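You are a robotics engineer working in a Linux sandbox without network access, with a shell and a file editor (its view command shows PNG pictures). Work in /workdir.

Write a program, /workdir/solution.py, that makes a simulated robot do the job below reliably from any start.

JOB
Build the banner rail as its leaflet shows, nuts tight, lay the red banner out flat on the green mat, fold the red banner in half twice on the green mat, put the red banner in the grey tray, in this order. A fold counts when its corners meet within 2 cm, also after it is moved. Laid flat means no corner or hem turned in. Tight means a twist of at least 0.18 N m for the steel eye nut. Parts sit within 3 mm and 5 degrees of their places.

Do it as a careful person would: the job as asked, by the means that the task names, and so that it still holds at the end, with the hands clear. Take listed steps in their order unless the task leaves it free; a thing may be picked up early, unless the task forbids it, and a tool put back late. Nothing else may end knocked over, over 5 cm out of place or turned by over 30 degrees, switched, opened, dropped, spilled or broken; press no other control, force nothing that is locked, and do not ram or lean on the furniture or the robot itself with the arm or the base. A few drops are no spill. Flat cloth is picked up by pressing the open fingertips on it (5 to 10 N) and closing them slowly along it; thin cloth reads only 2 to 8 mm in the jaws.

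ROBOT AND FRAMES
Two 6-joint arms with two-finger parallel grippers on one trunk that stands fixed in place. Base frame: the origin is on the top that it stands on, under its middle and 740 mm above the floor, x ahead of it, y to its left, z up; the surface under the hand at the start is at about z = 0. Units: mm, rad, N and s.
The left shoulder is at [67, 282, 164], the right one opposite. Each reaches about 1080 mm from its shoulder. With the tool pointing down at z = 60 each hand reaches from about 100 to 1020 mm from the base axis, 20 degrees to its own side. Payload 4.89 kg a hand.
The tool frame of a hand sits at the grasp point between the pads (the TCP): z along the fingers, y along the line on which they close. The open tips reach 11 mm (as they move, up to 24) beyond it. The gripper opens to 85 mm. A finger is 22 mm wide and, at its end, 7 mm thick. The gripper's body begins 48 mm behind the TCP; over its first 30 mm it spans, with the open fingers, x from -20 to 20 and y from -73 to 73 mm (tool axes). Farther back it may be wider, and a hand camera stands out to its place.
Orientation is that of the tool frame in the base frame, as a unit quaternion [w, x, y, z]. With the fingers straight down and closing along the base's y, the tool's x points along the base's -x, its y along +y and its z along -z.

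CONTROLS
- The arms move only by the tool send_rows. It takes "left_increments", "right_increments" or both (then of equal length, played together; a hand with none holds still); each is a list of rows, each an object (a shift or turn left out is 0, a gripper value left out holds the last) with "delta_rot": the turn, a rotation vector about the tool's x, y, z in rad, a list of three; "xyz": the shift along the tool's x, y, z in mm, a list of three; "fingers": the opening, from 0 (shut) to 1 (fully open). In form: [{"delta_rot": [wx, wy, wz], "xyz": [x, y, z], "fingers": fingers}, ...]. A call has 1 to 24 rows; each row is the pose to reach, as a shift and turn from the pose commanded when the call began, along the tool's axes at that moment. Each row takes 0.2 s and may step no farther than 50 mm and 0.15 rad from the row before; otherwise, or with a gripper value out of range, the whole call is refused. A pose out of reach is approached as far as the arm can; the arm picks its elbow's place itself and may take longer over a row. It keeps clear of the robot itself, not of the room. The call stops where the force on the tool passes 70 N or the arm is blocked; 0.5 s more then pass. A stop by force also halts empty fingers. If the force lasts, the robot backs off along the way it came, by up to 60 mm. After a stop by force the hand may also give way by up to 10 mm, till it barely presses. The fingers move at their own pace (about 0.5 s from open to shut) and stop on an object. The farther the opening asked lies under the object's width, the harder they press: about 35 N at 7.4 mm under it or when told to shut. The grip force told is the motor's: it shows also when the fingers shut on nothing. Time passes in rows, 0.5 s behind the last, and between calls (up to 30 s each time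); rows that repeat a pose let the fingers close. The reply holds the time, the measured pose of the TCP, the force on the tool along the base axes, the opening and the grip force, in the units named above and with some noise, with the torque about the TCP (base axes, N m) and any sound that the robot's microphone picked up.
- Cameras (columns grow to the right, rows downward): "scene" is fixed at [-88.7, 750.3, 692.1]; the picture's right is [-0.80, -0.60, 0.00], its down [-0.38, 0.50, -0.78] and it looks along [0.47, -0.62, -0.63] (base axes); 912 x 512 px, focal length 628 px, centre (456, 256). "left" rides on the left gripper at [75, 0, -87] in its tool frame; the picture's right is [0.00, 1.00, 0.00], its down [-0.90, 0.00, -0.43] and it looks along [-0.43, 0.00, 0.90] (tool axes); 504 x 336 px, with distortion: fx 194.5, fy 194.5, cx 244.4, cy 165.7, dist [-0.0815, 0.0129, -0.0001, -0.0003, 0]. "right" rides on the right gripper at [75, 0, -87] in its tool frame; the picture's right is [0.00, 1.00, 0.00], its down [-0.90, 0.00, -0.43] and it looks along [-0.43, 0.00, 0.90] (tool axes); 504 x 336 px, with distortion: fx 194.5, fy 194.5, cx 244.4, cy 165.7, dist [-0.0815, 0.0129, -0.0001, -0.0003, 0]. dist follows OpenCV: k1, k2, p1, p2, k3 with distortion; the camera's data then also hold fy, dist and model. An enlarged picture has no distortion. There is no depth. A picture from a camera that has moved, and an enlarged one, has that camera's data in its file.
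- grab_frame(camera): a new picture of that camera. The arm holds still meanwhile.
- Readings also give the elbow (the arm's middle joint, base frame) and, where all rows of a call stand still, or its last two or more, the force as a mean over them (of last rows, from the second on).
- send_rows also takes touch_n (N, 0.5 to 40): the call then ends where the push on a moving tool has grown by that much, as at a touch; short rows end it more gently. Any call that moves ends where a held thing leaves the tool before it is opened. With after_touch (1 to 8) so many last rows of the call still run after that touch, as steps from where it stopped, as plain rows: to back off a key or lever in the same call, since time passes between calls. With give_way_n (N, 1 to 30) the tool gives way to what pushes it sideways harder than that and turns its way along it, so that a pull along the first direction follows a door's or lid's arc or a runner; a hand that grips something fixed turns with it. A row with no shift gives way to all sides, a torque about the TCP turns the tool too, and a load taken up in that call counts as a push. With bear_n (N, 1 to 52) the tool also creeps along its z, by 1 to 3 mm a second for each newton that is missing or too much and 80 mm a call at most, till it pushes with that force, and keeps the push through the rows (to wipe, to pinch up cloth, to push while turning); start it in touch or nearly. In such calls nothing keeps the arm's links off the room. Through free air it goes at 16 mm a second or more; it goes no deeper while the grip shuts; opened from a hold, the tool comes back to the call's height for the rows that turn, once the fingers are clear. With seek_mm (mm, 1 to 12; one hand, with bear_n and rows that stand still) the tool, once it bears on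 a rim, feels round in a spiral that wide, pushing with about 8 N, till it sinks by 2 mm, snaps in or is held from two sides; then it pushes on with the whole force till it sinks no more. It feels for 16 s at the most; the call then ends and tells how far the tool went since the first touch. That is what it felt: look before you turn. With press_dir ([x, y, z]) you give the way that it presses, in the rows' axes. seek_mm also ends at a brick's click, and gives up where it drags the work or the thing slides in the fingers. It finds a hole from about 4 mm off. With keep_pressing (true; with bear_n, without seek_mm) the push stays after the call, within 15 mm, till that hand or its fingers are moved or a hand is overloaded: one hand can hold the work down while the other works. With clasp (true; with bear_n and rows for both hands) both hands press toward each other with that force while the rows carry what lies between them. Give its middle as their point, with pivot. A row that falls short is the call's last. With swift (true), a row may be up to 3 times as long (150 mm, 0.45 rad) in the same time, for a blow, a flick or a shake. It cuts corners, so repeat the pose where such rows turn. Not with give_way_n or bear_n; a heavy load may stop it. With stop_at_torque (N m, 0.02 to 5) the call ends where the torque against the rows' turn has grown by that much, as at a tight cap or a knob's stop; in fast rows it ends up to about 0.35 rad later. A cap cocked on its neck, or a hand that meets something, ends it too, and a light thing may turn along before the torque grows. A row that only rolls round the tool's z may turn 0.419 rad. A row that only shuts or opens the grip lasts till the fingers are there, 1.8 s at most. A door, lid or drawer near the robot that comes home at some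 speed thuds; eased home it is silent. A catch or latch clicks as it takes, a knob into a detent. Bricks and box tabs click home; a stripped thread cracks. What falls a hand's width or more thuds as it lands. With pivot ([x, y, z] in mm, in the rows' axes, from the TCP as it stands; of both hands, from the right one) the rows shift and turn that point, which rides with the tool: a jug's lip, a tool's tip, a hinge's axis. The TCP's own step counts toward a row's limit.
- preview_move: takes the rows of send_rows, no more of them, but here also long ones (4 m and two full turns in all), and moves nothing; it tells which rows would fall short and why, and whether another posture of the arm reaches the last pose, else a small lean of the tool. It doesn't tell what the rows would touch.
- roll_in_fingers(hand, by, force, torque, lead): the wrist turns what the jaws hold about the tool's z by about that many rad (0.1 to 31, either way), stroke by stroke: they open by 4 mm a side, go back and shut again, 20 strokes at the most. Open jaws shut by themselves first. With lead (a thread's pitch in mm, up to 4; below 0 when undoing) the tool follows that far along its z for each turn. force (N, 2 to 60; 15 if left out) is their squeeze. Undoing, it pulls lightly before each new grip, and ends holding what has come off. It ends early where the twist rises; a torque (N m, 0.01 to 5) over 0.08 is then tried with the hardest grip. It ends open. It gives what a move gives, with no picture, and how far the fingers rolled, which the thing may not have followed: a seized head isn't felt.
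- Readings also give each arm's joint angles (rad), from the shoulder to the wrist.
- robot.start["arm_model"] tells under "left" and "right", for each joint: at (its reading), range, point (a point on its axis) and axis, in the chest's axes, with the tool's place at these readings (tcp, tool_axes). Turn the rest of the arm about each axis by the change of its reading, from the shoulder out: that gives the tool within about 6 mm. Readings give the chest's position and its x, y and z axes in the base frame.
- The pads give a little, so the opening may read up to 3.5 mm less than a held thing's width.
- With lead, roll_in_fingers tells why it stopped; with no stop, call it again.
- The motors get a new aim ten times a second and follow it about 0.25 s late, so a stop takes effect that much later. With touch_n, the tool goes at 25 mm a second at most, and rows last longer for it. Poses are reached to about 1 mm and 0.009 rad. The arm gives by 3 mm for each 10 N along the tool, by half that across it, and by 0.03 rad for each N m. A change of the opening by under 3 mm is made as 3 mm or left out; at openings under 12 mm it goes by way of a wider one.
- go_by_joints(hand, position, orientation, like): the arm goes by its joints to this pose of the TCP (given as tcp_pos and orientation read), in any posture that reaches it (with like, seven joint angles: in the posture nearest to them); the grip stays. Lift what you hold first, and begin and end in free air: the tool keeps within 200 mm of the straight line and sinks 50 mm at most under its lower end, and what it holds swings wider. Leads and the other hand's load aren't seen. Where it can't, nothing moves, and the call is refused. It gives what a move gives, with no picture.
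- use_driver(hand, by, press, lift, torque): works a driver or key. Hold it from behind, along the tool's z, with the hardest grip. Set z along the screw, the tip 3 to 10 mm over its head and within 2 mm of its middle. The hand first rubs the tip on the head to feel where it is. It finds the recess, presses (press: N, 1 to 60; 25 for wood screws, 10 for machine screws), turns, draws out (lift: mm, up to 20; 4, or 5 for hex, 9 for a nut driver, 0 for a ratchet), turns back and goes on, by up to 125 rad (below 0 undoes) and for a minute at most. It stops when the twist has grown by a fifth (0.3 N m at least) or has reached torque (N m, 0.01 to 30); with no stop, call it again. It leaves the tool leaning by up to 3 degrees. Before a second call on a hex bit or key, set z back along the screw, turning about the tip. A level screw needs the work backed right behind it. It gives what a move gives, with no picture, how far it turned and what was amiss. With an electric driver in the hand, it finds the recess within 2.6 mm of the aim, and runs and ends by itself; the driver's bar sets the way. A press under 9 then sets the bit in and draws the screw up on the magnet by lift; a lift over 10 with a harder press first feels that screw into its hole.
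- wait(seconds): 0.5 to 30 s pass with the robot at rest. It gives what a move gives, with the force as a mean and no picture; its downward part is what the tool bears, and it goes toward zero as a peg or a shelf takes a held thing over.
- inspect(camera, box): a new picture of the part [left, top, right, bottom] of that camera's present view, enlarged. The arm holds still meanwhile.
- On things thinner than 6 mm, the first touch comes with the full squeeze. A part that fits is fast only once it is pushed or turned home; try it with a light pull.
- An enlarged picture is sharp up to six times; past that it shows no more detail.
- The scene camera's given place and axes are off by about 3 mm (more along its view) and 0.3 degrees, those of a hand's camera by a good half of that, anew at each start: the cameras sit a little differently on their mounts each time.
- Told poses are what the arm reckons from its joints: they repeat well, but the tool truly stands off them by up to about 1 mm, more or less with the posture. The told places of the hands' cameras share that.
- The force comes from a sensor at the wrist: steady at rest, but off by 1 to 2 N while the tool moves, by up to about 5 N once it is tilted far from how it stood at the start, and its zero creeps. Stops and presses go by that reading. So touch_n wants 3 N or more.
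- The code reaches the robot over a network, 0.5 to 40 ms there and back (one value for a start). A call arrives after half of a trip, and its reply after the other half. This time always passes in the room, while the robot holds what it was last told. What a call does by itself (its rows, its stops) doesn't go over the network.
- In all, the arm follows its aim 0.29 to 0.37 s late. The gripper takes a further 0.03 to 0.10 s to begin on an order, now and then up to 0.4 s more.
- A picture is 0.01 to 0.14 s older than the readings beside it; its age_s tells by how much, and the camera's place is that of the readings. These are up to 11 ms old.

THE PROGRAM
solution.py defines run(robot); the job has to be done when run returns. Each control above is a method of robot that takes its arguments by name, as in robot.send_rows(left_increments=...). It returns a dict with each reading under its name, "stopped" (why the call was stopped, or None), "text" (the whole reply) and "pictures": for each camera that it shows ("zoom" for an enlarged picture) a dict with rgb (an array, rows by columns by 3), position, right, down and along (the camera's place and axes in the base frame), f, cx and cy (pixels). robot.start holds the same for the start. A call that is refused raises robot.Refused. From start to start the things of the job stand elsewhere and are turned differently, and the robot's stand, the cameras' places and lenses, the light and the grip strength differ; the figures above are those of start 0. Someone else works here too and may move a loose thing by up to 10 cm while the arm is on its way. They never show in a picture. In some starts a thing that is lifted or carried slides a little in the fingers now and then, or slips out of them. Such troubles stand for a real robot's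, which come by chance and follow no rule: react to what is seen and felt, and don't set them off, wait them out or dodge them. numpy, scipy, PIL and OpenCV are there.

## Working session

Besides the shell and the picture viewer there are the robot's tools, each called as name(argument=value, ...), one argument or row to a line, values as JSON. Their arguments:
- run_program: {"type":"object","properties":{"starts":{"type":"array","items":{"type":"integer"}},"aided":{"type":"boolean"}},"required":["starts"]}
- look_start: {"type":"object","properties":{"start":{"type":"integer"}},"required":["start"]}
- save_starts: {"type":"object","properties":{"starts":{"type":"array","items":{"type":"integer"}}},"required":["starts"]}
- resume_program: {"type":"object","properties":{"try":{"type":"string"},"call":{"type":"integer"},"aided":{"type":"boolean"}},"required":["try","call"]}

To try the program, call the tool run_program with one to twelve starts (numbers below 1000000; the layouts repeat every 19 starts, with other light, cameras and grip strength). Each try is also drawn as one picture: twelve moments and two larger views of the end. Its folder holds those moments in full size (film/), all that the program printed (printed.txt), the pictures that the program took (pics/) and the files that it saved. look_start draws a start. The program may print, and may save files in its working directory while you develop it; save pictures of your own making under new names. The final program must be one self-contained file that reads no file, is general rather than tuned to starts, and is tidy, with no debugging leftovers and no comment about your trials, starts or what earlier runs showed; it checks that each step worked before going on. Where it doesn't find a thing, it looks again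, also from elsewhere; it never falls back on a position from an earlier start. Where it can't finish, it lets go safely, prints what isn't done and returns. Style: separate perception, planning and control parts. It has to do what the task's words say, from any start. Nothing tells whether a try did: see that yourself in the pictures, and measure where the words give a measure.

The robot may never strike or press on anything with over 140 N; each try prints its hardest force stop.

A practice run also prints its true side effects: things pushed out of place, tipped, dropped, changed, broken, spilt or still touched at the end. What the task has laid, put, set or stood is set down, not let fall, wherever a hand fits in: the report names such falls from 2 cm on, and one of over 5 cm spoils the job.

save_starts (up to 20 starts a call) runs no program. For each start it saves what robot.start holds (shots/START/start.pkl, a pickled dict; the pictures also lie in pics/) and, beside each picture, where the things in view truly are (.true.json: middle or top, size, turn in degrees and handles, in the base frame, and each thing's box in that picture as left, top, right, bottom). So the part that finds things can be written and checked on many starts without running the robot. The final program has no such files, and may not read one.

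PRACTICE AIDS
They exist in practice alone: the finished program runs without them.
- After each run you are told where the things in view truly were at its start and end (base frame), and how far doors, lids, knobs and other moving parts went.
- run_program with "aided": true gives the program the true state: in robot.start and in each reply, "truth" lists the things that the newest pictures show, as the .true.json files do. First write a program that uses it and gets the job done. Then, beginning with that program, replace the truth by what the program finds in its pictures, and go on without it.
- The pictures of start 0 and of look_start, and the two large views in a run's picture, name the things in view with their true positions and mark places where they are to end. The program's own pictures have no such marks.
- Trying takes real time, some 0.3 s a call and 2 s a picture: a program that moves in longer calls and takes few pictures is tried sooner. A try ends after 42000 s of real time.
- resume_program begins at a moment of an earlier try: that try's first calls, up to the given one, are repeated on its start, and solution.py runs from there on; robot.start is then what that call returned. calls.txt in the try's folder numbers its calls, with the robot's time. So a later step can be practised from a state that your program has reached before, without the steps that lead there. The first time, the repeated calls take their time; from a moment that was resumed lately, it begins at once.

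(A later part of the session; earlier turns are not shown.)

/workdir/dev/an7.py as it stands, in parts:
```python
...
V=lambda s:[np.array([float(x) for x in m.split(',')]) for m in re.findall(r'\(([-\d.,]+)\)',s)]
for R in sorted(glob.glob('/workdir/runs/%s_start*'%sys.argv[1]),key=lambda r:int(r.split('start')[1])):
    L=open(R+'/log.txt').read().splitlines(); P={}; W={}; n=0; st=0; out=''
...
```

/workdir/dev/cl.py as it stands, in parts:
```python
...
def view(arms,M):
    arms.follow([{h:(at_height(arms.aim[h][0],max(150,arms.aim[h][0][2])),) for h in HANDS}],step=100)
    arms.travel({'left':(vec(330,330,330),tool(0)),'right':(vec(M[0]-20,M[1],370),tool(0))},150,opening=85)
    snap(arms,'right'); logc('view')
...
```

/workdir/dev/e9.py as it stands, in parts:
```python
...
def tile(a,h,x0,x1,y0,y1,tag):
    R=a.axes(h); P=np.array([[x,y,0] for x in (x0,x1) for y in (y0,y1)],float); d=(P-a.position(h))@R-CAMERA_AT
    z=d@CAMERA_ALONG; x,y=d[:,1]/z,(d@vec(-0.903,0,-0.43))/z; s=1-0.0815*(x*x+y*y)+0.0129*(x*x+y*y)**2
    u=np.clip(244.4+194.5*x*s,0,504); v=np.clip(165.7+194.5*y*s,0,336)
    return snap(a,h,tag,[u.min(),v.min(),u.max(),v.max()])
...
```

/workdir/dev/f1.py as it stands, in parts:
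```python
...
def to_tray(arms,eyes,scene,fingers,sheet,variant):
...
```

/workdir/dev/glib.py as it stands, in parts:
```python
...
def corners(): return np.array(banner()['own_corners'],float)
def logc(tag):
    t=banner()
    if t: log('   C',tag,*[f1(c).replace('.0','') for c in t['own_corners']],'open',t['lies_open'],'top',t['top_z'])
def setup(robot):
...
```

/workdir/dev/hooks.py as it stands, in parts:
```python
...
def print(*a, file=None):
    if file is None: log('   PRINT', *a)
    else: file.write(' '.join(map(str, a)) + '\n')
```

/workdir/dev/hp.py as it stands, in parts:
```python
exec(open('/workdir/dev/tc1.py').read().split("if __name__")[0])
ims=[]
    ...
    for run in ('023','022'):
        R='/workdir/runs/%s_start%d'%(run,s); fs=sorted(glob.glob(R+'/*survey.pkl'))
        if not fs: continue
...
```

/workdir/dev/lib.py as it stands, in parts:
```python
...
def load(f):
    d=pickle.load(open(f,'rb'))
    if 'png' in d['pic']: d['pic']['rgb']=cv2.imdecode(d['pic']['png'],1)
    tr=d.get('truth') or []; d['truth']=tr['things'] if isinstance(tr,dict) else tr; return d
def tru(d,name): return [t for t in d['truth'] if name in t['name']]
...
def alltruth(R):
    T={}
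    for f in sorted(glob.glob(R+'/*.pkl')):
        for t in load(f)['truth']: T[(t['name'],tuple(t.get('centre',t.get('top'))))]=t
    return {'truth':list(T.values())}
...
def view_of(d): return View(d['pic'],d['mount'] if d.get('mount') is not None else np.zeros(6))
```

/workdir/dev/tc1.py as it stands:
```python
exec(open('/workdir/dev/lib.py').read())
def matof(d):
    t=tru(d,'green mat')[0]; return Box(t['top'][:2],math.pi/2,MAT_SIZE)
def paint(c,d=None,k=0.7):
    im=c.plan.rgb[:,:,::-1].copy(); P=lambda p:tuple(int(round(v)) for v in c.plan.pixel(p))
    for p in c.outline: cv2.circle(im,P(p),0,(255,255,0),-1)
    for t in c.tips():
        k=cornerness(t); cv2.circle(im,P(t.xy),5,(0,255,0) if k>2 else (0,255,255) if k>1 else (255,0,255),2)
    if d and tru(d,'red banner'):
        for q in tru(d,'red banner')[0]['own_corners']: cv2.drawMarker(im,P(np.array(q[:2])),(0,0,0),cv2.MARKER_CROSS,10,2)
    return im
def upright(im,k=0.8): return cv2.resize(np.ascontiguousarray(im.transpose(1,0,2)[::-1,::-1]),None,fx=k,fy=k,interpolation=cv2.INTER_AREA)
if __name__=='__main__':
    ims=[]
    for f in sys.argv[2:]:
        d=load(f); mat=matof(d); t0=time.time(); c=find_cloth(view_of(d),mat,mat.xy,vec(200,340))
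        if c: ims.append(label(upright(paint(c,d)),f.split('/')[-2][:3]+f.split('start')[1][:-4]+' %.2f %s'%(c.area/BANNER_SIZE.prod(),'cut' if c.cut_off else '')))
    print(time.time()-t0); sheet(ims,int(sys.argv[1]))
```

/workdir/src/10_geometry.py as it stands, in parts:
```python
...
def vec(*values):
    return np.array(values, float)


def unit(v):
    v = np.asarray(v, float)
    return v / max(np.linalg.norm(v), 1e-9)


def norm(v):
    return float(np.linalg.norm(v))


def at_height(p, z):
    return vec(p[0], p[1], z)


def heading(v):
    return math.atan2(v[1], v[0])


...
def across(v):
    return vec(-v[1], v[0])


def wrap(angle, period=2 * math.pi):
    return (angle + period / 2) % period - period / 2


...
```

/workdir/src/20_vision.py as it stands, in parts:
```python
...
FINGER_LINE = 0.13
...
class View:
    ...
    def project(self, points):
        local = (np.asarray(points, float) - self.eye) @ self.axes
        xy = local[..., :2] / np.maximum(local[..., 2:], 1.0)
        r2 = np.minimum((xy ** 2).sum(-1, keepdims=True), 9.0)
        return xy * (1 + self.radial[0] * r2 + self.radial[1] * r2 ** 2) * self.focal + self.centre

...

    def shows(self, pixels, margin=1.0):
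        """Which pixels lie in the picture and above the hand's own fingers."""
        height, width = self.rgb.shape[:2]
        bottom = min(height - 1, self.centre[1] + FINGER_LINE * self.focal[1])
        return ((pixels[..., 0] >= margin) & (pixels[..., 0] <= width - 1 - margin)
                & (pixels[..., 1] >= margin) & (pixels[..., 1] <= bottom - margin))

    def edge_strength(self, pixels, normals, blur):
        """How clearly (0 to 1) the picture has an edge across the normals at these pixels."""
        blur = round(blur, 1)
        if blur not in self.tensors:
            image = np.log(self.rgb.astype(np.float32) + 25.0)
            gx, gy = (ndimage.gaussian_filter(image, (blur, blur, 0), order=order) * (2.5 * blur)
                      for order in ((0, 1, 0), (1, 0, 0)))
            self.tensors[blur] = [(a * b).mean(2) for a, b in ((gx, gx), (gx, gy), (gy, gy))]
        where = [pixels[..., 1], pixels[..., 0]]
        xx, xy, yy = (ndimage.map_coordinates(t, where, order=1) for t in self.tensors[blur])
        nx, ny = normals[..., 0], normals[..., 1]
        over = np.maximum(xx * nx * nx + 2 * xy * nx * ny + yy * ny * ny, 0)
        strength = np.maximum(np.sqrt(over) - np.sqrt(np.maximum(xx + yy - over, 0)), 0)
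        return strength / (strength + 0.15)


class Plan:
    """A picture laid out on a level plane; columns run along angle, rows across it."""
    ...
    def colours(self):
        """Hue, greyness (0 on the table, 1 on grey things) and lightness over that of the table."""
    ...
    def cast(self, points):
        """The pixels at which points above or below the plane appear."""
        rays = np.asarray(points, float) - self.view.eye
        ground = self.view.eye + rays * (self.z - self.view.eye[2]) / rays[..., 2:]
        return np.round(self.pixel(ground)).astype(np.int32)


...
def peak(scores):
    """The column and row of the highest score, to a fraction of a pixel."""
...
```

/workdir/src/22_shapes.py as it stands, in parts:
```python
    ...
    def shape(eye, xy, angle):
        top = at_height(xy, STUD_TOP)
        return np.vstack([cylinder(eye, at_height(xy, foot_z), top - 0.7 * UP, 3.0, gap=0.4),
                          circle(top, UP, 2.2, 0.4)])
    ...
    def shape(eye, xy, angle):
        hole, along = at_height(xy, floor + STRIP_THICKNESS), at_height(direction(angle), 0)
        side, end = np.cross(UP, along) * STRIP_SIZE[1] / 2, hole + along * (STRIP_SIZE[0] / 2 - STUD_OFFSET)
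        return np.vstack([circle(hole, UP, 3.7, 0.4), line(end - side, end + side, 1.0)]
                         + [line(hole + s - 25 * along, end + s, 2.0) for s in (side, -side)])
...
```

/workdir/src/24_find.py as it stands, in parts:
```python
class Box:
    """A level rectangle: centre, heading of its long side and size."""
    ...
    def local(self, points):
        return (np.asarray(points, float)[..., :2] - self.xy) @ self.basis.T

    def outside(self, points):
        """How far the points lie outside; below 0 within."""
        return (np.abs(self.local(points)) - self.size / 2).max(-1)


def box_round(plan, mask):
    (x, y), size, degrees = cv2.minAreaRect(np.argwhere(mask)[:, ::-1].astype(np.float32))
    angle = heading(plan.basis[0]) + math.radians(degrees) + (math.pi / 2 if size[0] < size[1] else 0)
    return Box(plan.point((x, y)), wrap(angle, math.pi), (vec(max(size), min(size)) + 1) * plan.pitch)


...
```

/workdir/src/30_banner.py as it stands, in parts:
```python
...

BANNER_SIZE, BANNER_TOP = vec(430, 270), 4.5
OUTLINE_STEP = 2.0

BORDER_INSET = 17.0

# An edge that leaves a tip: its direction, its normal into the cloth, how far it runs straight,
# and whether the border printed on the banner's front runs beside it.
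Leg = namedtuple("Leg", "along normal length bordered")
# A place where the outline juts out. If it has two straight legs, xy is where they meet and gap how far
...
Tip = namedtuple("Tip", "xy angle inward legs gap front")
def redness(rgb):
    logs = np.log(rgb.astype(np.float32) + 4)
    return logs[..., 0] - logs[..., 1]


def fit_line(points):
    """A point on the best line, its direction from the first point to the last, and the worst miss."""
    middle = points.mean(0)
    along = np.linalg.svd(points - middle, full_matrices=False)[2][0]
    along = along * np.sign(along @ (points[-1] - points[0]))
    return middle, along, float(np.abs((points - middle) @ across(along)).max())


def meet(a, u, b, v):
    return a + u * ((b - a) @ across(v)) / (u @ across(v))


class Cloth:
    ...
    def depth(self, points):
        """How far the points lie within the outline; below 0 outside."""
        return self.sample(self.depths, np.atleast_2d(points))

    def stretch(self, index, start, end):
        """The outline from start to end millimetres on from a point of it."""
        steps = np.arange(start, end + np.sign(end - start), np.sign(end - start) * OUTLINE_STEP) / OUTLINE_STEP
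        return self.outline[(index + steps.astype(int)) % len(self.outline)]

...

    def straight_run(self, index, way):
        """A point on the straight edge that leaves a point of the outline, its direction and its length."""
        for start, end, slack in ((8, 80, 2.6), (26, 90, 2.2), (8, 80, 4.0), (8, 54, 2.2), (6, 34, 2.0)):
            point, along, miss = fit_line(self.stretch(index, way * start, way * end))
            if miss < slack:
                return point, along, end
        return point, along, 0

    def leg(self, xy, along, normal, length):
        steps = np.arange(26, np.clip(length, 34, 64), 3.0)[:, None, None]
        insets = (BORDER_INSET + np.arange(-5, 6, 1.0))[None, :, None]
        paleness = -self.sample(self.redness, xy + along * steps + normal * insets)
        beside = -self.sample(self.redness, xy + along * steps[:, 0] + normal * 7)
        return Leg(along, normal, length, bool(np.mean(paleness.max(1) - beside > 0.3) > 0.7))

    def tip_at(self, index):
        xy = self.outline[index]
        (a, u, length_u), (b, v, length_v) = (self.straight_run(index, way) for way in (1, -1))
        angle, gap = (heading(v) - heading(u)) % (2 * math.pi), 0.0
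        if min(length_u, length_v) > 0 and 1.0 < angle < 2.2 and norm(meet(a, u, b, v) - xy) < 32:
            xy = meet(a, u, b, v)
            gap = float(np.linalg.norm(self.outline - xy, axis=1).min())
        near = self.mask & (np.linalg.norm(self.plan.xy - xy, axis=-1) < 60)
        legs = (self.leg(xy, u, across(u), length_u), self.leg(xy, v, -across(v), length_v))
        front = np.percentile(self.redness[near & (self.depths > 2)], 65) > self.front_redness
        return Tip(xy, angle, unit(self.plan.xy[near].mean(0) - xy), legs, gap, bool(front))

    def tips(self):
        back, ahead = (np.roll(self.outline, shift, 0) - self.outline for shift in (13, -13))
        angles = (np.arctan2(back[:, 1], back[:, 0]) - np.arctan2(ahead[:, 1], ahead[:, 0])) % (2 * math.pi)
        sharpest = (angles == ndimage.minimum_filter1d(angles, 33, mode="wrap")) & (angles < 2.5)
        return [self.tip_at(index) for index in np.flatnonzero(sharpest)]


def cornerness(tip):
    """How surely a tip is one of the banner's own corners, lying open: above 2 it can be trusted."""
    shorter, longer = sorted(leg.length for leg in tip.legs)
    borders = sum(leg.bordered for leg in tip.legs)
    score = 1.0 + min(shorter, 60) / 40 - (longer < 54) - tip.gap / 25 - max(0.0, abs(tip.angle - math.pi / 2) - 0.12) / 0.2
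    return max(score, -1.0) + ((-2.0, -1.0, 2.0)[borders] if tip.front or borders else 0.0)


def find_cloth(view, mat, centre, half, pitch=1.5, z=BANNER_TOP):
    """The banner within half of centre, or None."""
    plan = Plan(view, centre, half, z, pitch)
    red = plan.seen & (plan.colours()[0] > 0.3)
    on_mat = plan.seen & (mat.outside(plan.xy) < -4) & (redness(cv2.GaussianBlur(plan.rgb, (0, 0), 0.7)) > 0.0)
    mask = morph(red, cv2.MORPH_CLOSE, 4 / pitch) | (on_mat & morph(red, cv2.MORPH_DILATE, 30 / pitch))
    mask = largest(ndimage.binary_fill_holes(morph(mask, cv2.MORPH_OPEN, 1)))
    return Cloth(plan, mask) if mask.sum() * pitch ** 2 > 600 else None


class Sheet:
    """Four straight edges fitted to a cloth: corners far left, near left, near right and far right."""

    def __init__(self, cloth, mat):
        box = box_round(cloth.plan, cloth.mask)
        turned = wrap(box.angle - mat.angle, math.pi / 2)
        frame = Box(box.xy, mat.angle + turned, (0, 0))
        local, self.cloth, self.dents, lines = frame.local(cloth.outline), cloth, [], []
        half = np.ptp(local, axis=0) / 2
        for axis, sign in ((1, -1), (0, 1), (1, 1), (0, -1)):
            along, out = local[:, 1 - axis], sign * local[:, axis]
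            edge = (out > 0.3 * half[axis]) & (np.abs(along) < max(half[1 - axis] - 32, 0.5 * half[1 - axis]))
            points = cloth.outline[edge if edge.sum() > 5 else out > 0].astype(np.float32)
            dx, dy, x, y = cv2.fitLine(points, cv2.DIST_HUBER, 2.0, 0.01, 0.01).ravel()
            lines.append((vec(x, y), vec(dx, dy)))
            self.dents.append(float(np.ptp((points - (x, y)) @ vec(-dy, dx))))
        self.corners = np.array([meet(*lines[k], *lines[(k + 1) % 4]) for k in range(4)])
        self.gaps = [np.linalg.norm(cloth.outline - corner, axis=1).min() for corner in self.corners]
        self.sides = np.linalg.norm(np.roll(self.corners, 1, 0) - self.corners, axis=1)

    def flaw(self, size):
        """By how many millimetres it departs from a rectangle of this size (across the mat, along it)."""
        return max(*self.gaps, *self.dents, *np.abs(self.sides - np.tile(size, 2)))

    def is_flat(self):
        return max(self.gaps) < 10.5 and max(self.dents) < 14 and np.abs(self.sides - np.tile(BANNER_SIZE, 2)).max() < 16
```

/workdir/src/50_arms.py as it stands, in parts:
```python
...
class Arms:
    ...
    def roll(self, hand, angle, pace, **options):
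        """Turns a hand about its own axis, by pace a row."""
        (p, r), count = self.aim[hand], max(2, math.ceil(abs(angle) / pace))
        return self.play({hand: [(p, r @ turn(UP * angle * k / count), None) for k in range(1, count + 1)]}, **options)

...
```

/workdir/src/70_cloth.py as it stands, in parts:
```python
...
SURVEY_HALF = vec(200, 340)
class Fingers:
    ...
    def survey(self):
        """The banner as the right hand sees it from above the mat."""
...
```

View /workdir/view/a.png

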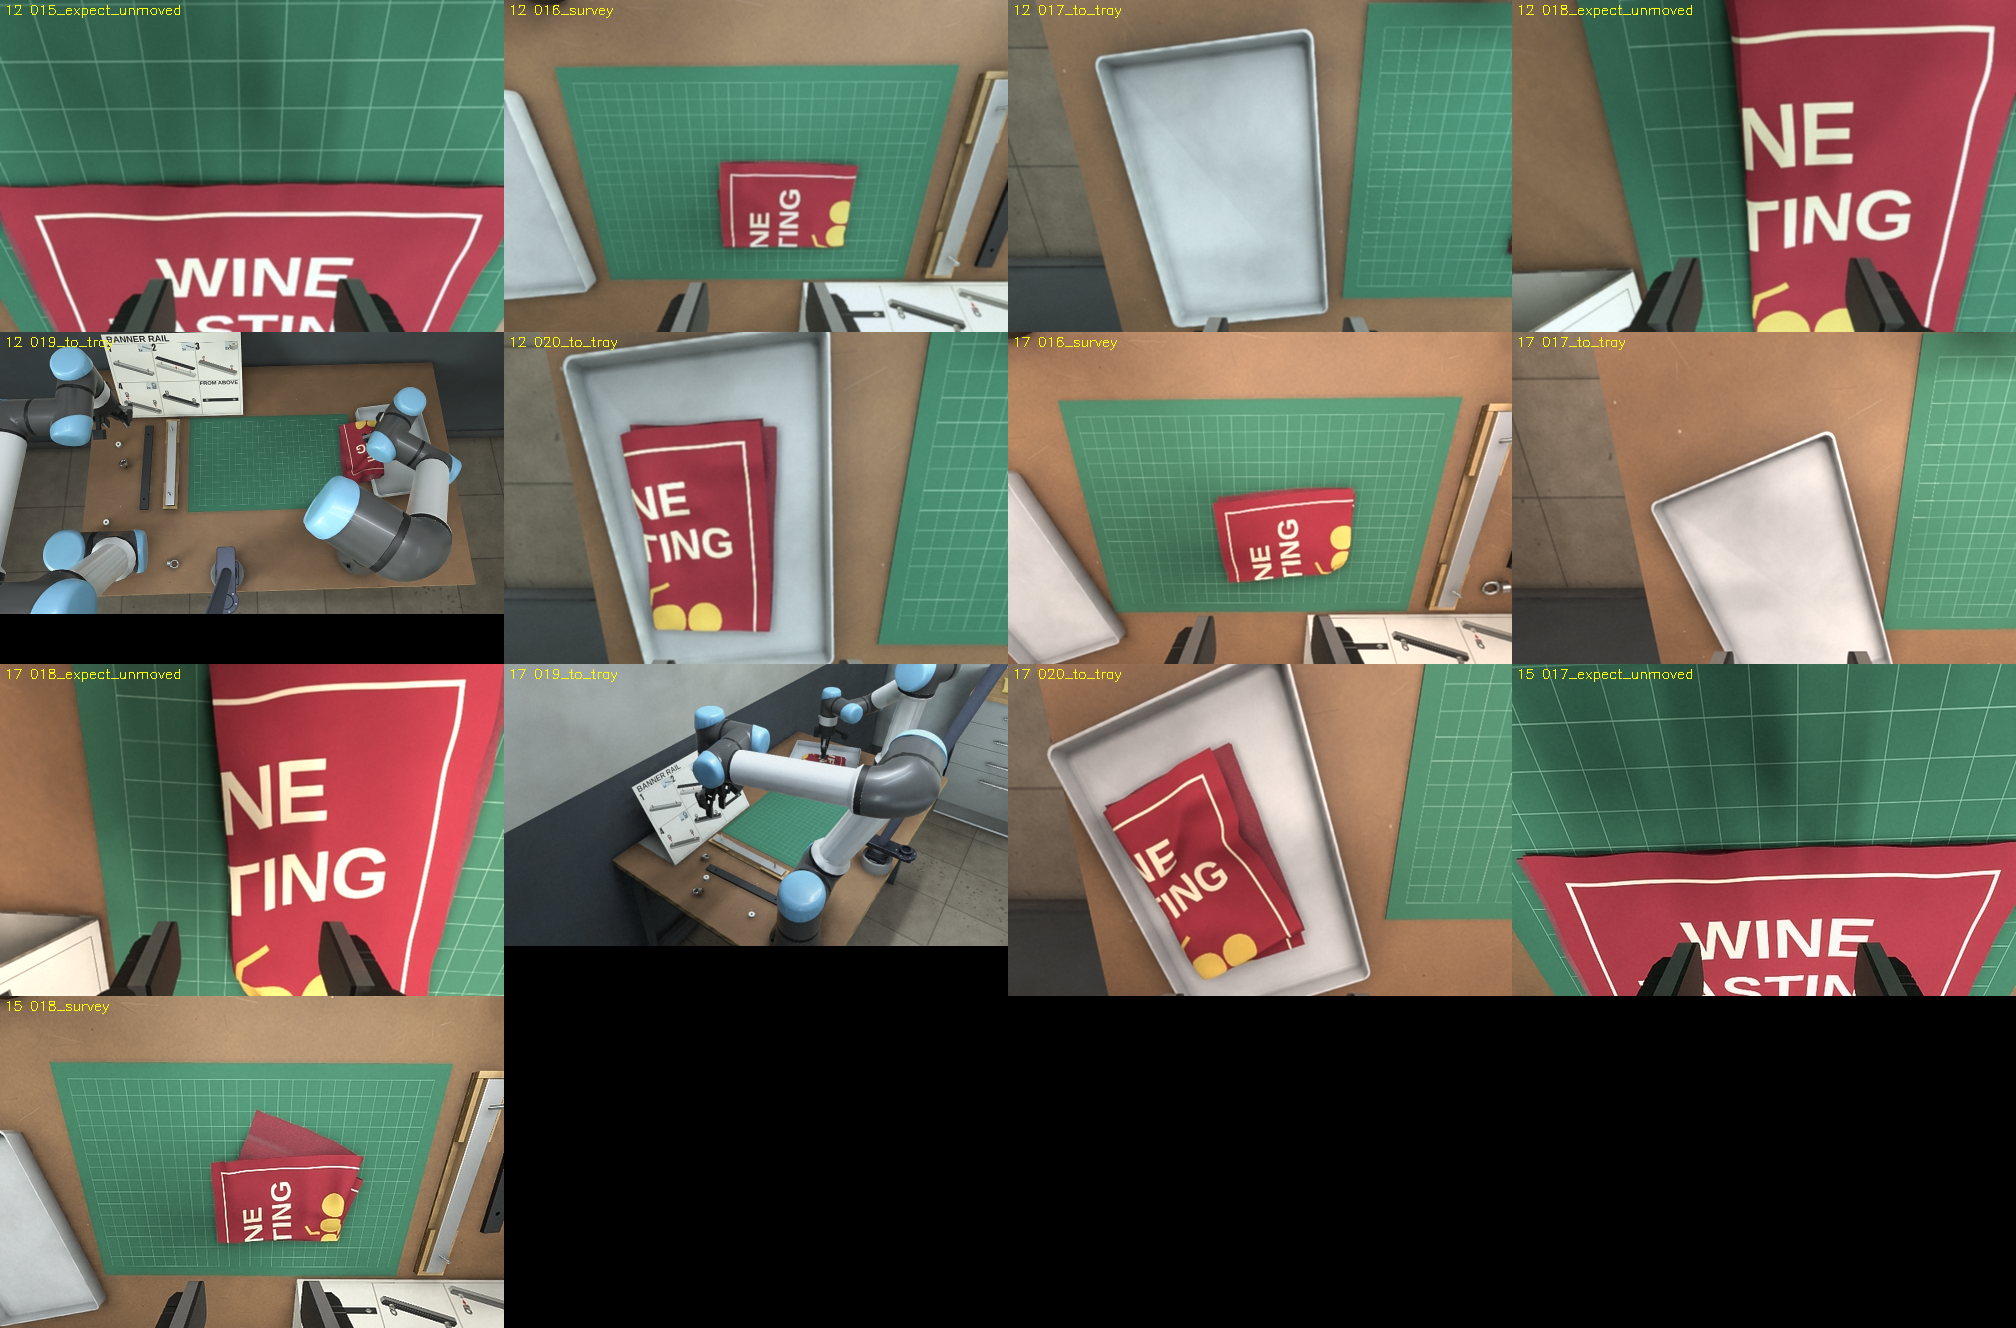

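```bash
cd /workdir && cp -r src src_v2 && python - <<'EOF'
import re
p='src/30_banner.py'; s=open(p).read()
old=s[s.index("    def straight_run(self, index, way):"):s.index("    def leg(self, xy")]
new='''    def straight_run(self, index, way, fits):
        """A point on the straight edge that leaves a point of the outline, its direction and its length."""
        for start, end, slack in fits:
            point, along, miss = fit_line(self.stretch(index, way * start, way * end))
            if miss < slack:
                return point, along, end
        return point, along, 0

'''
s=s.replace(old,new)
old=s[s.index("    def tip_at(self, index):"):s.index("def cornerness(tip):")]
new='''    def tip_at(self, index):
        xy, gap = self.outline[index], 0.0
        close, beyond = ([self.straight_run(index, way, fits) for way in (1, -1)] for fits in (EDGE_FITS, BLUNT_FITS))
        for runs, skew, farthest in ((close, 0.3, 32), ((close[0], beyond[1]), 0.25, 45), ((beyond[0], close[1]), 0.25, 45),
                                     (close, 0.6, 32)):
            (a, u, length_u), (b, v, length_v) = runs
            angle = (heading(v) - heading(u)) % (2 * math.pi)
            if min(length_u, length_v) > 0 and abs(angle - math.pi / 2) < skew and norm(meet(a, u, b, v) - xy) < farthest:
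                xy = meet(a, u, b, v)
                gap = self.distance_to(xy)
                break
        near = self.mask & (np.linalg.norm(self.plan.xy - xy, axis=-1) < 60 + gap)
        legs = (self.leg(xy, u, across(u), length_u), self.leg(xy, v, -across(v), length_v))
        front = np.percentile(self.redness[near & (self.depths > 1)], 65) > self.front_redness
        return Tip(xy, angle, unit(self.plan.xy[near].mean(0) - xy), legs, gap, bool(front))

    def tips(self):
        back, ahead = (np.roll(self.outline, shift, 0) - self.outline for shift in (13, -13))
        angles = (np.arctan2(back[:, 1], back[:, 0]) - np.arctan2(ahead[:, 1], ahead[:, 0])) % (2 * math.pi)
        sharpest = (angles == ndimage.minimum_filter1d(angles, 33, mode="wrap")) & (angles < 2.6)
        tips = []
        for tip in sorted(map(self.tip_at, np.flatnonzero(sharpest)), key=cornerness, reverse=True):
            if all(norm(tip.xy - better.xy) > 15 for better in tips):
                tips.append(tip)
        return tips

    def distance_to(self, xy):
        return float(np.linalg.norm(self.outline - xy, axis=1).min())

    def handedness(self, tip):
        """1 if a long hem seems to leave a tip as its second leg, -1 if as its first, else 0."""
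        steps = np.arange(50, 470, 10.0)
        first, second = (10 * np.cumprod(self.depth(tip.xy + 12 * leg.normal + steps[:, None] * leg.along) > -0.06 * steps).sum()
                         for leg in tip.legs)
        return int(np.sign(second - first)) if max(first, second) > 280 else 0


'''
s=s.replace(old,new)
s=s.replace('''BORDER_INSET = 17.0
''','''BORDER_INSET = 17.0
# Stretches of the outline (from, to, allowed miss) in which a straight edge is sought beside a tip.
EDGE_FITS = ((8, 80, 2.6), (26, 90, 2.2), (8, 80, 4.0), (8, 54, 2.2), (6, 34, 2.0))
BLUNT_FITS = ((26, 90, 2.6), (44, 108, 2.6))
''').replace("OUTLINE_STEP = 2.0\n\n","OUTLINE_STEP = 2.0\n")
open(p,'w').write(s)
EOF
cat > dev/an8.py <<'EOF'
"""corner gap measures against truth on open banners"""
exec(open('/workdir/dev/tc1.py').read().split("if __name__")[0])
for R in sorted(sum((glob.glob('/workdir/runs/%s_start*'%r) for r in sys.argv[1:]),[])):
    mat=None
    for f in sorted(glob.glob(R+'/*survey.pkl')):
        d=load(f)
        if not tru(d,'red banner') or d['pic']['f']<200: continue
        mat=mat or matof(alltruth(R)); b=tru(d,'red banner')[0]
        if b['lies_open']<0.8: continue
        c=find_cloth(view_of(d),mat,mat.xy,SURVEY_HALF); sh=Sheet(c,mat); T=np.array(b['own_corners']); out=[]
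        for k,q in enumerate(sh.corners):
            t=T[np.linalg.norm(T[:,:2]-q,axis=1).argmin()]
            tip=c.tip_at(np.linalg.norm(c.outline-(q+unit(q-c.centre)*20),axis=1).argmin())
            out.append('%s in%2.0f g%2.0f t%2.0f/%3.0f'%(['FL','NL','NR','FR'][k],c.depth(t[:2])[0],sh.gaps[k],tip.gap,math.degrees(tip.angle)))
        print(f[14:17],f.split('start')[1][:6].replace('/',':'),'%.2f %.2f'%(b['lies_open'],c.area/BANNER_SIZE.prod()),' | '.join(out),np.round(sh.sides).astype(int),np.round(sh.dents).astype(int))
EOF
python dev/an8.py 021 022 023 024 025 026 027
```

```text
022 0:022_ 0.80 0.83 FL in-3 g10 t 4/ 92 | NL in 2 g 6 t 2/ 90 | NR in 2 g 6 t 0/137 | FR in 7 g 5 t 3/ 94 [360 286 353 252] [ 5  4 90 39]
022 10:012 0.85 0.89 FL in25 g 1 t 1/102 | NL in 2 g16 t 8/ 71 | NR in10 g15 t16/ 88 | FR in-3 g 6 t 3/ 87 [325 282 432 278] [89 25 95  3]
022 10:015 0.92 0.95 FL in12 g27 t 0/117 | NL in16 g 0 t 2/ 92 | NR in11 g13 t15/ 90 | FR in-3 g 9 t 2/ 91 [417 266 397 282] [24 29  3  3]
022 10:018 0.84 0.89 FL in 9 g 1 t 1/103 | NL in14 g13 t10/ 83 | NR in11 g14 t14/ 90 | FR in-2 g 9 t 1/ 91 [358 270 399 280] [80  7  2  2]
022 10:021 0.83 0.86 FL in15 g13 t19/ 92 | NL in 1 g 6 t 4/ 85 | NR in11 g17 t15/ 90 | FR in10 g 9 t 2/ 94 [347 273 379 278] [26  6  4  5]
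022 10:024 0.84 0.89 FL in13 g36 t 0/117 | NL in 2 g 1 t 4/ 95 | NR in11 g17 t15/ 93 | FR in-2 g 6 t 4/ 92 [405 272 358 273] [25 28 40  4]
022 10:027 0.81 0.85 FL in14 g40 t 2/116 | NL in54 g 1 t 2/104 | NR in20 g26 t 0/ 94 | FR in-2 g13 t 4/ 93 [433 282 317 269] [23 33 97 32]
022 10:030 0.84 0.88 FL in 4 g 9 t 3/123 | NL in29 g24 t23/ 87 | NR in12 g20 t11/ 96 | FR in-2 g 8 t 1/108 [391 236 411 280] [ 19 117   8   7]
022 11:027 0.80 0.84 FL in-1 g14 t 8/ 88 | NL in 4 g 8 t 3/ 92 | NR in 3 g27 t 0/125 | FR in35 g29 t 0/149 [369 292 385 237] [32  3 15 51]
022 11:030 0.83 0.88 FL in-2 g 4 t 2/ 91 | NL in 6 g 6 t 2/ 88 | NR in14 g19 t 2/114 | FR in38 g31 t 0/162 [376 283 408 243] [47  2 23 78]
022 2:012_ 0.96 0.98 FL in 4 g 9 t 9/ 72 | NL in-6 g11 t 1/ 96 | NR in-5 g 9 t 1/103 | FR in-0 g 9 t 2/ 90 [419 267 416 278] [ 9 11  5 10]
022 5:024_ 0.82 0.85 FL in 5 g26 t 0/ 96 | NL in11 g18 t15/ 92 | NR in27 g71 t10/ 91 | FR in63 g 4 t 0/144 [308 300 473 281] [49  8  3 74]
022 5:027_ 0.90 0.94 FL in 4 g14 t 2/ 85 | NL in10 g20 t17/ 89 | NR in35 g 8 t10/ 96 | FR in18 g35 t13/ 96 [416 284 392 264] [28 11 31 56]
022 7:028_ 0.98 1.03 FL in 4 g 3 t 1/ 89 | NL in-0 g 5 t 2/ 93 | NR in 1 g 5 t 1/ 99 | FR in-4 g 9 t 2/ 94 [430 274 432 277] [8 6 3 5]
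023 10:029 0.91 0.96 FL in19 g31 t19/ 97 | NL in-3 g 1 t 1/ 92 | NR in-2 g14 t 0/127 | FR in10 g23 t 2/109 [431 280 396 263] [23 16 80 37]
023 11:024 0.96 1.02 FL in-0 g10 t 3/ 89 | NL in15 g15 t13/ 96 | NR in 2 g 1 t 3/ 86 | FR in-3 g11 t 4/ 91 [434 278 417 276] [10  5 10  7]
023 11:027 0.90 0.96 FL in 0 g 6 t 0/111 | NL in17 g27 t14/ 93 | NR in 3 g12 t 2/ 89 | FR in11 g15 t20/ 86 [386 256 439 285] [36 18 16  4]
023 11:030 0.96 1.02 FL in-2 g 6 t 3/ 90 | NL in15 g15 t16/ 92 | NR in 3 g 1 t 3/ 89 | FR in 9 g20 t18/ 90 [436 277 417 274] [10  4 13  4]
023 11:033 0.88 0.93 FL in-2 g 7 t 4/ 97 | NL in14 g20 t17/ 90 | NR in 4 g 7 t 3/ 87 | FR in20 g 3 t 7/ 85 [369 275 402 282] [13  8  5  3]
023 12:012 0.99 1.03 FL in-1 g 7 t 7/ 90 | NL in-1 g 5 t 5/ 82 | NR in-2 g 6 t 5/ 89 | FR in-2 g 4 t 3/ 92 [435 273 434 275] [ 4 11  4  4]
023 14:012 0.95 0.98 FL in 0 g 7 t 3/ 90 | NL in-3 g 6 t10/ 91 | NR in-4 g 5 t 0/ 96 | FR in-2 g11 t 3/ 92 [440 270 401 272] [ 6 11 11  8]
023 14:015 0.96 0.99 FL in-4 g 1 t10/ 79 | NL in-2 g 5 t 1/ 93 | NR in-4 g 9 t 3/ 89 | FR in 6 g30 t36/ 90 [414 271 430 277] [32  3  6 20]
023 15:012 0.97 1.01 FL in 2 g12 t 2/ 94 | NL in 2 g 4 t10/ 75 | NR in-4 g 2 t 5/ 87 | FR in-3 g 8 t 1/ 95 [434 273 418 275] [11 14  8  3]
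023 15:014 0.97 1.02 FL in 3 g 7 t 2/ 97 | NL in 0 g 4 t 2/ 94 | NR in-4 g 6 t 5/ 88 | FR in-3 g 3 t 1/ 95 [419 276 434 275] [7 5 2 4]
023 17:012 0.98 1.04 FL in 3 g 9 t 3/ 91 | NL in 2 g 2 t 3/ 93 | NR in-2 g 3 t 1/ 93 | FR in-2 g 8 t 2/ 91 [438 281 422 278] [10  3  8  5]
024 11:005 0.96 1.02 FL in-1 g10 t 3/ 89 | NL in15 g14 t12/ 96 | NR in 3 g 2 t 3/ 86 | FR in-3 g13 t 4/ 91 [435 278 417 276] [10  5  8  7]
025 11:005 0.96 1.02 FL in-1 g10 t 3/ 89 | NL in15 g14 t12/ 96 | NR in 3 g 2 t 3/ 86 | FR in-3 g11 t 4/ 91 [435 278 417 276] [10  5  8  7]
025 11:008 0.98 1.04 FL in-2 g 6 t 3/ 88 | NL in15 g 9 t11/ 90 | NR in 3 g 2 t 2/ 87 | FR in-2 g 5 t 3/ 91 [438 279 429 271] [4 5 9 5]
026 11:005 0.96 1.02 FL in-1 g10 t 3/ 89 | NL in15 g14 t12/ 96 | NR in 3 g 2 t 3/ 86 | FR in-2 g13 t 3/ 92 [435 278 416 276] [10  5  8  6]
026 11:007 0.98 1.03 FL in-2 g 4 t 4/ 86 | NL in 4 g 2 t 3/ 93 | NR in 2 g 3 t 3/ 86 | FR in-3 g 2 t 2/ 93 [427 276 436 272] [4 8 6 4]
027 11:005 0.96 1.02 FL in-1 g10 t 3/ 89 | NL in15 g14 t12/ 96 | NR in 3 g 2 t 3/ 86 | FR in-3 g11 t 4/ 91 [435 278 417 276] [10  5  8  7]
```

```bash
cd /workdir && cut -c1-200 runs/026_start11/log.txt | grep -v " pic " | head -40
```

```text
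[ 372. -100.]
5 155.2 survey<go  l(402.4,340.0,280.2) F(-0.3,-0.2,-0.2) T0.00 j-0.15 w46.0 r(352.1,-100.0,370.3) F(-0.1,-0.9,0.1) T0.01 j0.52 w46.4 
   C s0 (223,-269,8) (489,-265,4) (478,171,4) (231,129,4) open 0.96 top 15.0
7 156.8 go<run  r(371.7,-329.4,200.2) F(0.0,-0.7,0.2) T0.01 j-0.14 w46.4 
8 158.4 slide<go  l(258.9,108.8,75.4) F(-0.2,-0.5,1.6) T0.00 j0.64 w30.0 
9 159.4 slide<go  l(258.9,108.6,31.0) F(0.1,-0.4,1.0) T0.01 j0.64 w30.0 
10 162.0 slide<go bear_n=8 l(211.7,107.8,27.3) F(2.7,0.1,8.9) T-0.01 j0.73 w30.4 
   C slid (224,-276,9) (493,-238,4) (424,192,2) (180,129,1) open 0.98 top 18.0
11 163.0 slide<go  l(211.5,109.0,68.2) F(0.3,-0.3,-0.1) T-0.02 j0.72 w30.0 
12 165.0 slide<go  l(378.2,149.1,76.4) F(-0.5,-0.5,0.8) T0.01 j-1.19 w30.0 
13 166.0 slide<go  l(377.2,148.1,32.1) F(0.2,-0.1,1.2) T0.00 j-1.18 w30.0 
14 168.6 slide<go bear_n=8 l(432.1,147.9,27.2) F(-1.8,-0.4,6.4) T-0.01 j-1.23 w30.4 
   C slid (219,-262,6) (491,-244,4) (481,187,4) (212,167,4) open 0.98 top 13.0
15 169.7 slide<go  l(432.0,148.4,67.5) F(0.2,0.3,0.2) T-0.01 j-1.24 w30.0 
16 171.8 look<go  l(238.3,147.7,153.4) F(0.7,0.4,0.2) T0.00 j0.56 w30.0 
   C in (219,-262,6) (491,-244,4) (482,185,3) (212,167,4) open 0.98 top 12.0
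18 173.5 survey<go  l(401.7,340.5,280.4) F(-0.1,0.4,0.7) T0.00 j-0.17 w46.0 r(352.2,-99.2,369.7) F(0.5,-0.6,-0.5) T-0.01 j0.53 w46.4 
   C s1 (219,-262,6) (491,-244,4) (482,185,3) (212,167,4) open 0.98 top 12.0
[np.float64(3.9641150274717294), np.float64(2.330517448255508), np.float64(3.0314054644464656), np.float64(1.6263699663398534)] [427.09767244 276.04083014 435.64368518 271.81457708]
real 200.40444707870483
```

```bash
cd /workdir && python - <<'EOF'
p='src/30_banner.py'; s=open(p).read()
s=s.replace("BANNER_SIZE, BANNER_TOP = vec(430, 270), 4.5","BANNER_SIZE, BANNER_TOP = vec(434, 275), 4.5")
s=s[:s.index("class Sheet:")]+'''class Sheet:
    """Four straight edges fitted to a cloth: corners far left, near left, near right and far right.

    Side k ends at corner k. A corner's gap is the cloth missing there, a side's dent how much it wavers.
    """

    def __init__(self, cloth, mat):
        box = box_round(cloth.plan, cloth.mask)
        frame = Box(box.xy, mat.angle + wrap(box.angle - mat.angle, math.pi / 2), (0, 0))
        local, self.cloth, self.dents, lines = frame.local(cloth.outline), cloth, [], []
        half = np.ptp(local, axis=0) / 2
        for axis, sign in ((1, -1), (0, 1), (1, 1), (0, -1)):
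            along, out = local[:, 1 - axis], sign * local[:, axis]
            edge = (out > 0.3 * half[axis]) & (np.abs(along) < max(half[1 - axis] - 32, 0.5 * half[1 - axis]))
            points = cloth.outline[edge if edge.sum() > 5 else out > 0].astype(np.float32)
            dx, dy, x, y = cv2.fitLine(points, cv2.DIST_HUBER, 2.0, 0.01, 0.01).ravel()
            lines.append((vec(x, y), vec(dx, dy)))
            self.dents.append(float(np.ptp((points - (x, y)) @ vec(-dy, dx))))
        self.corners = np.array([meet(*lines[k], *lines[(k + 1) % 4]) for k in range(4)])
        self.gaps = [self.gap_at(corner) for corner in self.corners]
        self.sides = np.linalg.norm(np.roll(self.corners, 1, 0) - self.corners, axis=1)
        self.skew = abs(norm(self.corners[0] - self.corners[2]) - norm(self.corners[1] - self.corners[3]))

    def gap_at(self, corner):
        cloth = self.cloth
        tip = cloth.tip_at(np.linalg.norm(cloth.outline - corner - 20 * unit(corner - cloth.centre), axis=1).argmin())
        return min(cloth.distance_to(corner), tip.gap or math.inf)

    def matches(self, size, slack, gap, dent):
        """Whether it is a rectangle of this size (far side first), within these limits."""
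        return (np.abs(self.sides - np.tile(size, 2)).max() < slack and self.skew < 2 * slack
                and max(self.gaps) < gap and max(self.dents) < dent)

    def lies_on(self, box, margin=4.0):
        return box.outside(self.corners).max() < margin

    def is_open(self):
        return self.matches(BANNER_SIZE, 42, 27, 26)

    def is_flat(self):
        return self.matches(BANNER_SIZE, 14, EAR_GAP, 14)

    def is_halved(self):
        return self.matches(BANNER_SIZE * (0.5, 1) + 1, 13, 12, 14)

    def is_quartered(self):
        size = BANNER_SIZE / 2 + (2, 0)
        return self.matches(size, 17, 16, 16) or self.matches(size[::-1], 17, 16, 16)


# ======================================================================================
# Perception: the tray
# ======================================================================================

TRAY_SIZE, TRAY_RIM, TRAY_FLOOR = vec(322, 222), 36.0, 4.0


def find_tray(view, guess, half):
    """The tray within half of a guessed one, or None; what the picture leaves open stays as guessed."""
    plan = Plan(view, guess.xy, half + 220, TRAY_RIM, 4.0)
    hues, grey, light = plan.colours()
    plain = np.abs(hues) < 0.25
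    known = view.shows(view.project(np.dstack([plan.xy, np.full(hues.shape, TRAY_RIM)])), past_fingers=True)
    tray, ground = plain & (grey > 0.6) & (light > -0.15), (hues < -0.4) | (plain & (grey < 0.35) & (light > -0.6))
    evidence = (known * (1.0 * tray - ground)).astype(np.float32)
    cut = np.ceil(np.ones(2) * half / plan.pitch).astype(int)
    best = (-math.inf,)
    for turned in np.arange(-0.7, 0.71, 0.035):
        box = Box(guess.xy, guess.angle + turned, TRAY_SIZE)
        edges = [at_height(box.point(*(TRAY_SIZE / 2 - inset) * (i, j)), z)
                 for i in (-1, 1) for j in (-1, 1) for inset, z in ((0, TRAY_RIM), (6, 0.0))]
        pattern = cv2.fillConvexPoly(np.zeros(hues.shape, np.float32), cv2.convexHull(plan.cast(edges)), 1)
        scores = cv2.matchTemplate(evidence, pattern[cut[1]:-cut[1], cut[0]:-cut[0]], cv2.TM_CCORR)
        shifts = (np.stack(np.meshgrid(*map(np.arange, scores.shape[::-1])), -1) - cut) * plan.pitch
        scores = scores - 1.5 * np.linalg.norm(shifts, axis=-1) - 150 * abs(turned)
        best = max(best, (scores.max(), turned, *((peak(scores) - cut) * plan.pitch)))
    found = Box(guess.xy + best[2:], guess.angle + best[1], TRAY_SIZE)
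    within = evidence[found.outside(plan.xy) < 0]
    return found if (within > 0).sum() > 0.2 * within.size and (within < 0).sum() < 0.06 * within.size else None
'''
s=s.replace("OUTLINE_STEP = 2.0\n","OUTLINE_STEP = 2.0\nEAR_GAP = 8.5\n")
open(p,'w').write(s)
p='src/20_vision.py'; s=open(p).read()
old=s[s.index("    def shows(self"):s.index("    def edge_strength")]
new='''    def shows(self, pixels, past_fingers=False):
        """Which pixels lie in the picture, and as a rule above the hand's own fingers."""
        height, width = self.rgb.shape[:2]
        bottom = height - 1 if past_fingers else min(height - 1, self.centre[1] + FINGER_LINE * self.focal[1])
        return (pixels[..., 0] >= 1) & (pixels[..., 0] <= width - 2) & (pixels[..., 1] >= 1) & (pixels[..., 1] <= bottom - 1)

'''
s=s.replace(old,new); open(p,'w').write(s)
EOF
grep -n "shows(" src/*.py
cat > dev/an9.py <<'EOF'
"""first-corner choice against truth"""
exec(open('/workdir/dev/tc1.py').read().split("if __name__")[0])
n=ok=0; bad=[]
for R in sorted(sum((glob.glob('/workdir/runs/%s_start*'%r) for r in sys.argv[1:]),[])):
    mat=None; out=[]
    for i,f in enumerate(sorted(glob.glob(R+'/*survey.pkl'))):
        d=load(f)
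        if not tru(d,'red banner') or d['pic']['f']<200: continue
        mat=mat or matof(alltruth(R)); b=tru(d,'red banner')[0]
        c=find_cloth(view_of(d),mat,mat.xy,SURVEY_HALF); sh=Sheet(c,mat); T=np.array(b['own_corners'])
        if b['lies_open']>0.8 or sh.is_halved() or sh.is_quartered():
            out.append('F' if sh.is_flat() else 'H' if sh.is_halved() else 'Q' if sh.is_quartered() else 'O' if sh.is_open() else 'o'); continue
        ts=c.tips()
        if not ts: out.append('-'); continue
        t=max(ts,key=lambda t:cornerness(t)+min(norm(t.xy-c.centre),170)/25+2*c.handedness(t))
        e=np.linalg.norm(T[:,:2]-t.xy,axis=1); anyc=min(np.linalg.norm(T[:,:2]-q.xy,axis=1).min() for q in ts)
        out.append('%.0f%s%s'%(e.min(),'L.R'[c.handedness(t)+1],'!' if e.min()>30 and anyc<20 else '')); n+=1; ok+=e.min()<30
    print(R[14:],' '.join(out))
print(ok,n)
EOF
python dev/an9.py 022 023
cat > dev/tt2.py <<'EOF'
exec(open('/workdir/dev/lib.py').read())
fs=sorted(glob.glob('/workdir/runs/02[23]_start*/*to_tray.pkl'))+sorted(glob.glob('/workdir/runs/02[23]_start*/003_go.pkl'))
for f in fs:
    d=load(f)
    if d['hand']=='scene' or not tru(d,'tray'): continue
    t=tru(d,'tray')[0]; c=np.array(t['top'][:2]); t0=time.time(); g=Box((400,-500),0,TRAY_SIZE); out=[]
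    for half in (vec(260,200),30):
        g=g and find_tray(view_of(d),g,half)
        out.append('None' if g is None else '%s %.1f'%(np.round(g.xy-c),math.degrees(g.angle)-t['yaw']-90))
    print(f[14:],c,*out,'%.2fs'%(time.time()-t0))
EOF
python dev/tt2.py
```

```text
src/20_vision.py:70:    def shows(self, pixels, past_fingers=False):
src/20_vision.py:106:        self.seen = view.shows(pixels)
src/30_banner.py:199:    known = view.shows(view.project(np.dstack([plan.xy, np.full(hues.shape, TRAY_RIM)])), past_fingers=True)
022_start0 16. 1. 1. 2L 3. 44R! 2R 1. 4R
022_start1 14. 3. 2. 2. 2. 2. 5. 4. 1.
022_start10 46.! 1R o o o o o o o
022_start11 81.! 3. 4. 4. 8. 7R o
022_start2 67.! 4R O 6. Q
022_start3 16. 5. 5. 2. 1. 2R 1R 2R 10R
022_start4 5. 5. 3R 2R 3R 1R 4. 20R
022_start5 5. 5. 121.! 6R 7. 5R o o
022_start6 7. 2. 10. 98.! 2R 1R 3. 1R 16R
022_start7 52.! 10. 4. 2. 2R 2R F H
022_start8 4. 3. 5. 29. 2R 2R 14R 5R
022_start9 13. 4R 7R 3. 4R 13R 16R 18R 19R
023_start10 46.! 80R! 120R! 20. 69R! 72R! 2. o
023_start11 81.! 41.! 42.! 5. 1. O o O o
023_start12 7. F H Q
023_start13 9.
023_start14 8. O o
023_start15 4. O O H 2.
023_start16 12. 3R 6. 32L 8.
023_start17 5. F H Q
023_start18 6. 91.! 2. 4L 3. 3.
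023_start7 52.! 21. 78.! 2. 58.! 3R 18R 6.
023_start8 4. 22R 24. 48R! 92.! 5. 42R! 11.
023_start9 14. 6. 18. 53.! 4R 124R! 5.
111 136
022_start2/017_to_tray.pkl [ 452. -519.] [ 3. -3.] -1.0 [ 3. -3.] -1.0 0.10s
022_start2/020_to_tray.pkl [ 452. -519.] [ 4. -1.] -1.0 [ 4. -1.] -1.0 0.09s
023_start12/017_to_tray.pkl [ 401. -581.] [-1. -0.] 0.0 [-1. -0.] 0.0 0.09s
023_start12/020_to_tray.pkl [ 404. -616.] [-1.  1.] 0.0 [-0.  1.] 0.0 0.09s
023_start15/019_to_tray.pkl [ 465. -526.] [2. 2.] 0.0 [3. 2.] 0.0 0.09s
023_start15/022_to_tray.pkl [ 473. -560.] [2. 3.] 0.0 [3. 3.] -2.0 0.09s
023_start17/017_to_tray.pkl [ 475. -522.] [-2.  2.] 0.1 [-2.  2.] 0.1 0.09s
023_start17/020_to_tray.pkl [ 487. -554.] [-1.  1.] 0.1 [-1.  1.] 0.1 0.09s
022_start0/003_go.pkl [ 327. -535.] [-2.  6.] -1.0 [-3.  5.] -1.0 0.09s
022_start1/003_go.pkl [ 387. -535.] [-1.  6.] -0.0 [-1.  4.] -0.0 0.09s
022_start10/003_go.pkl [ 331. -548.] [-2.  2.] -0.0 [-2.  0.] -0.0 0.09s
022_start11/003_go.pkl [ 443. -546.] [-3.  2.] 1.0 [-3.  0.] 1.0 0.09s
022_start2/003_go.pkl [ 452. -519.] [1. 3.] 1.0 [1. 3.] 1.0 0.09s
022_start3/003_go.pkl [ 424. -590.] [-3.  5.] -1.0 [-3.  2.] -1.0 0.09s
022_start4/003_go.pkl [ 346. -604.] [-3.  7.] -1.0 [-2.  2.] -1.0 0.09s
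022_start5/003_go.pkl [ 332. -533.] [4. 7.] 1.0 [4. 6.] 1.0 0.09s
022_start6/003_go.pkl [ 317. -473.] [2. 2.] -0.0 [2. 4.] -0.0 0.09s
022_start7/003_go.pkl [ 389. -511.] [-2.  3.] -2.0 [-2.  3.] -2.0 0.09s
022_start8/003_go.pkl [ 380. -557.] [-1. 10.] -1.0 [-1.  9.] 1.0 0.09s
022_start9/003_go.pkl [ 382. -515.] [-4.  2.] 1.0 [-4.  2.] 1.0 0.09s
023_start10/003_go.pkl [ 331. -548.] [-2.  2.] -0.0 [-2.  0.] -0.0 0.09s
023_start11/003_go.pkl [ 443. -546.] [-3.  2.] 1.0 [-3.  0.] 1.0 0.09s
023_start12/003_go.pkl [ 401. -581.] [-1.  4.] 0.0 [-1.  1.] 0.0 0.09s
023_start13/003_go.pkl [ 319. -582.] [2. 5.] 0.0 [3. 2.] 0.0 0.09s
023_start14/003_go.pkl [ 358. -594.] [ 0. 10.] -0.0 [-0.  4.] -0.0 0.09s
023_start15/003_go.pkl [ 465. -526.] [-0.  4.] 0.0 [-0.  4.] 0.0 0.09s
023_start16/003_go.pkl [ 461. -539.] [-5.  3.] 1.0 [-5.  2.] 1.0 0.09s
023_start17/003_go.pkl [ 475. -522.] [1. 5.] 0.1 [2. 4.] 0.1 0.09s
023_start18/003_go.pkl [ 329. -503.] [-0.  8.] -1.0 [-0.  7.] -1.0 0.09s
023_start7/003_go.pkl [ 389. -511.] [-2.  3.] -2.0 [-2.  3.] -2.0 0.09s
023_start8/003_go.pkl [ 380. -557.] [-1. 10.] -1.0 [-1.  9.] 1.0 0.09s
023_start9/003_go.pkl [ 382. -515.] [-4.  2.] 1.0 [-4.  2.] 1.0 0.09s
```

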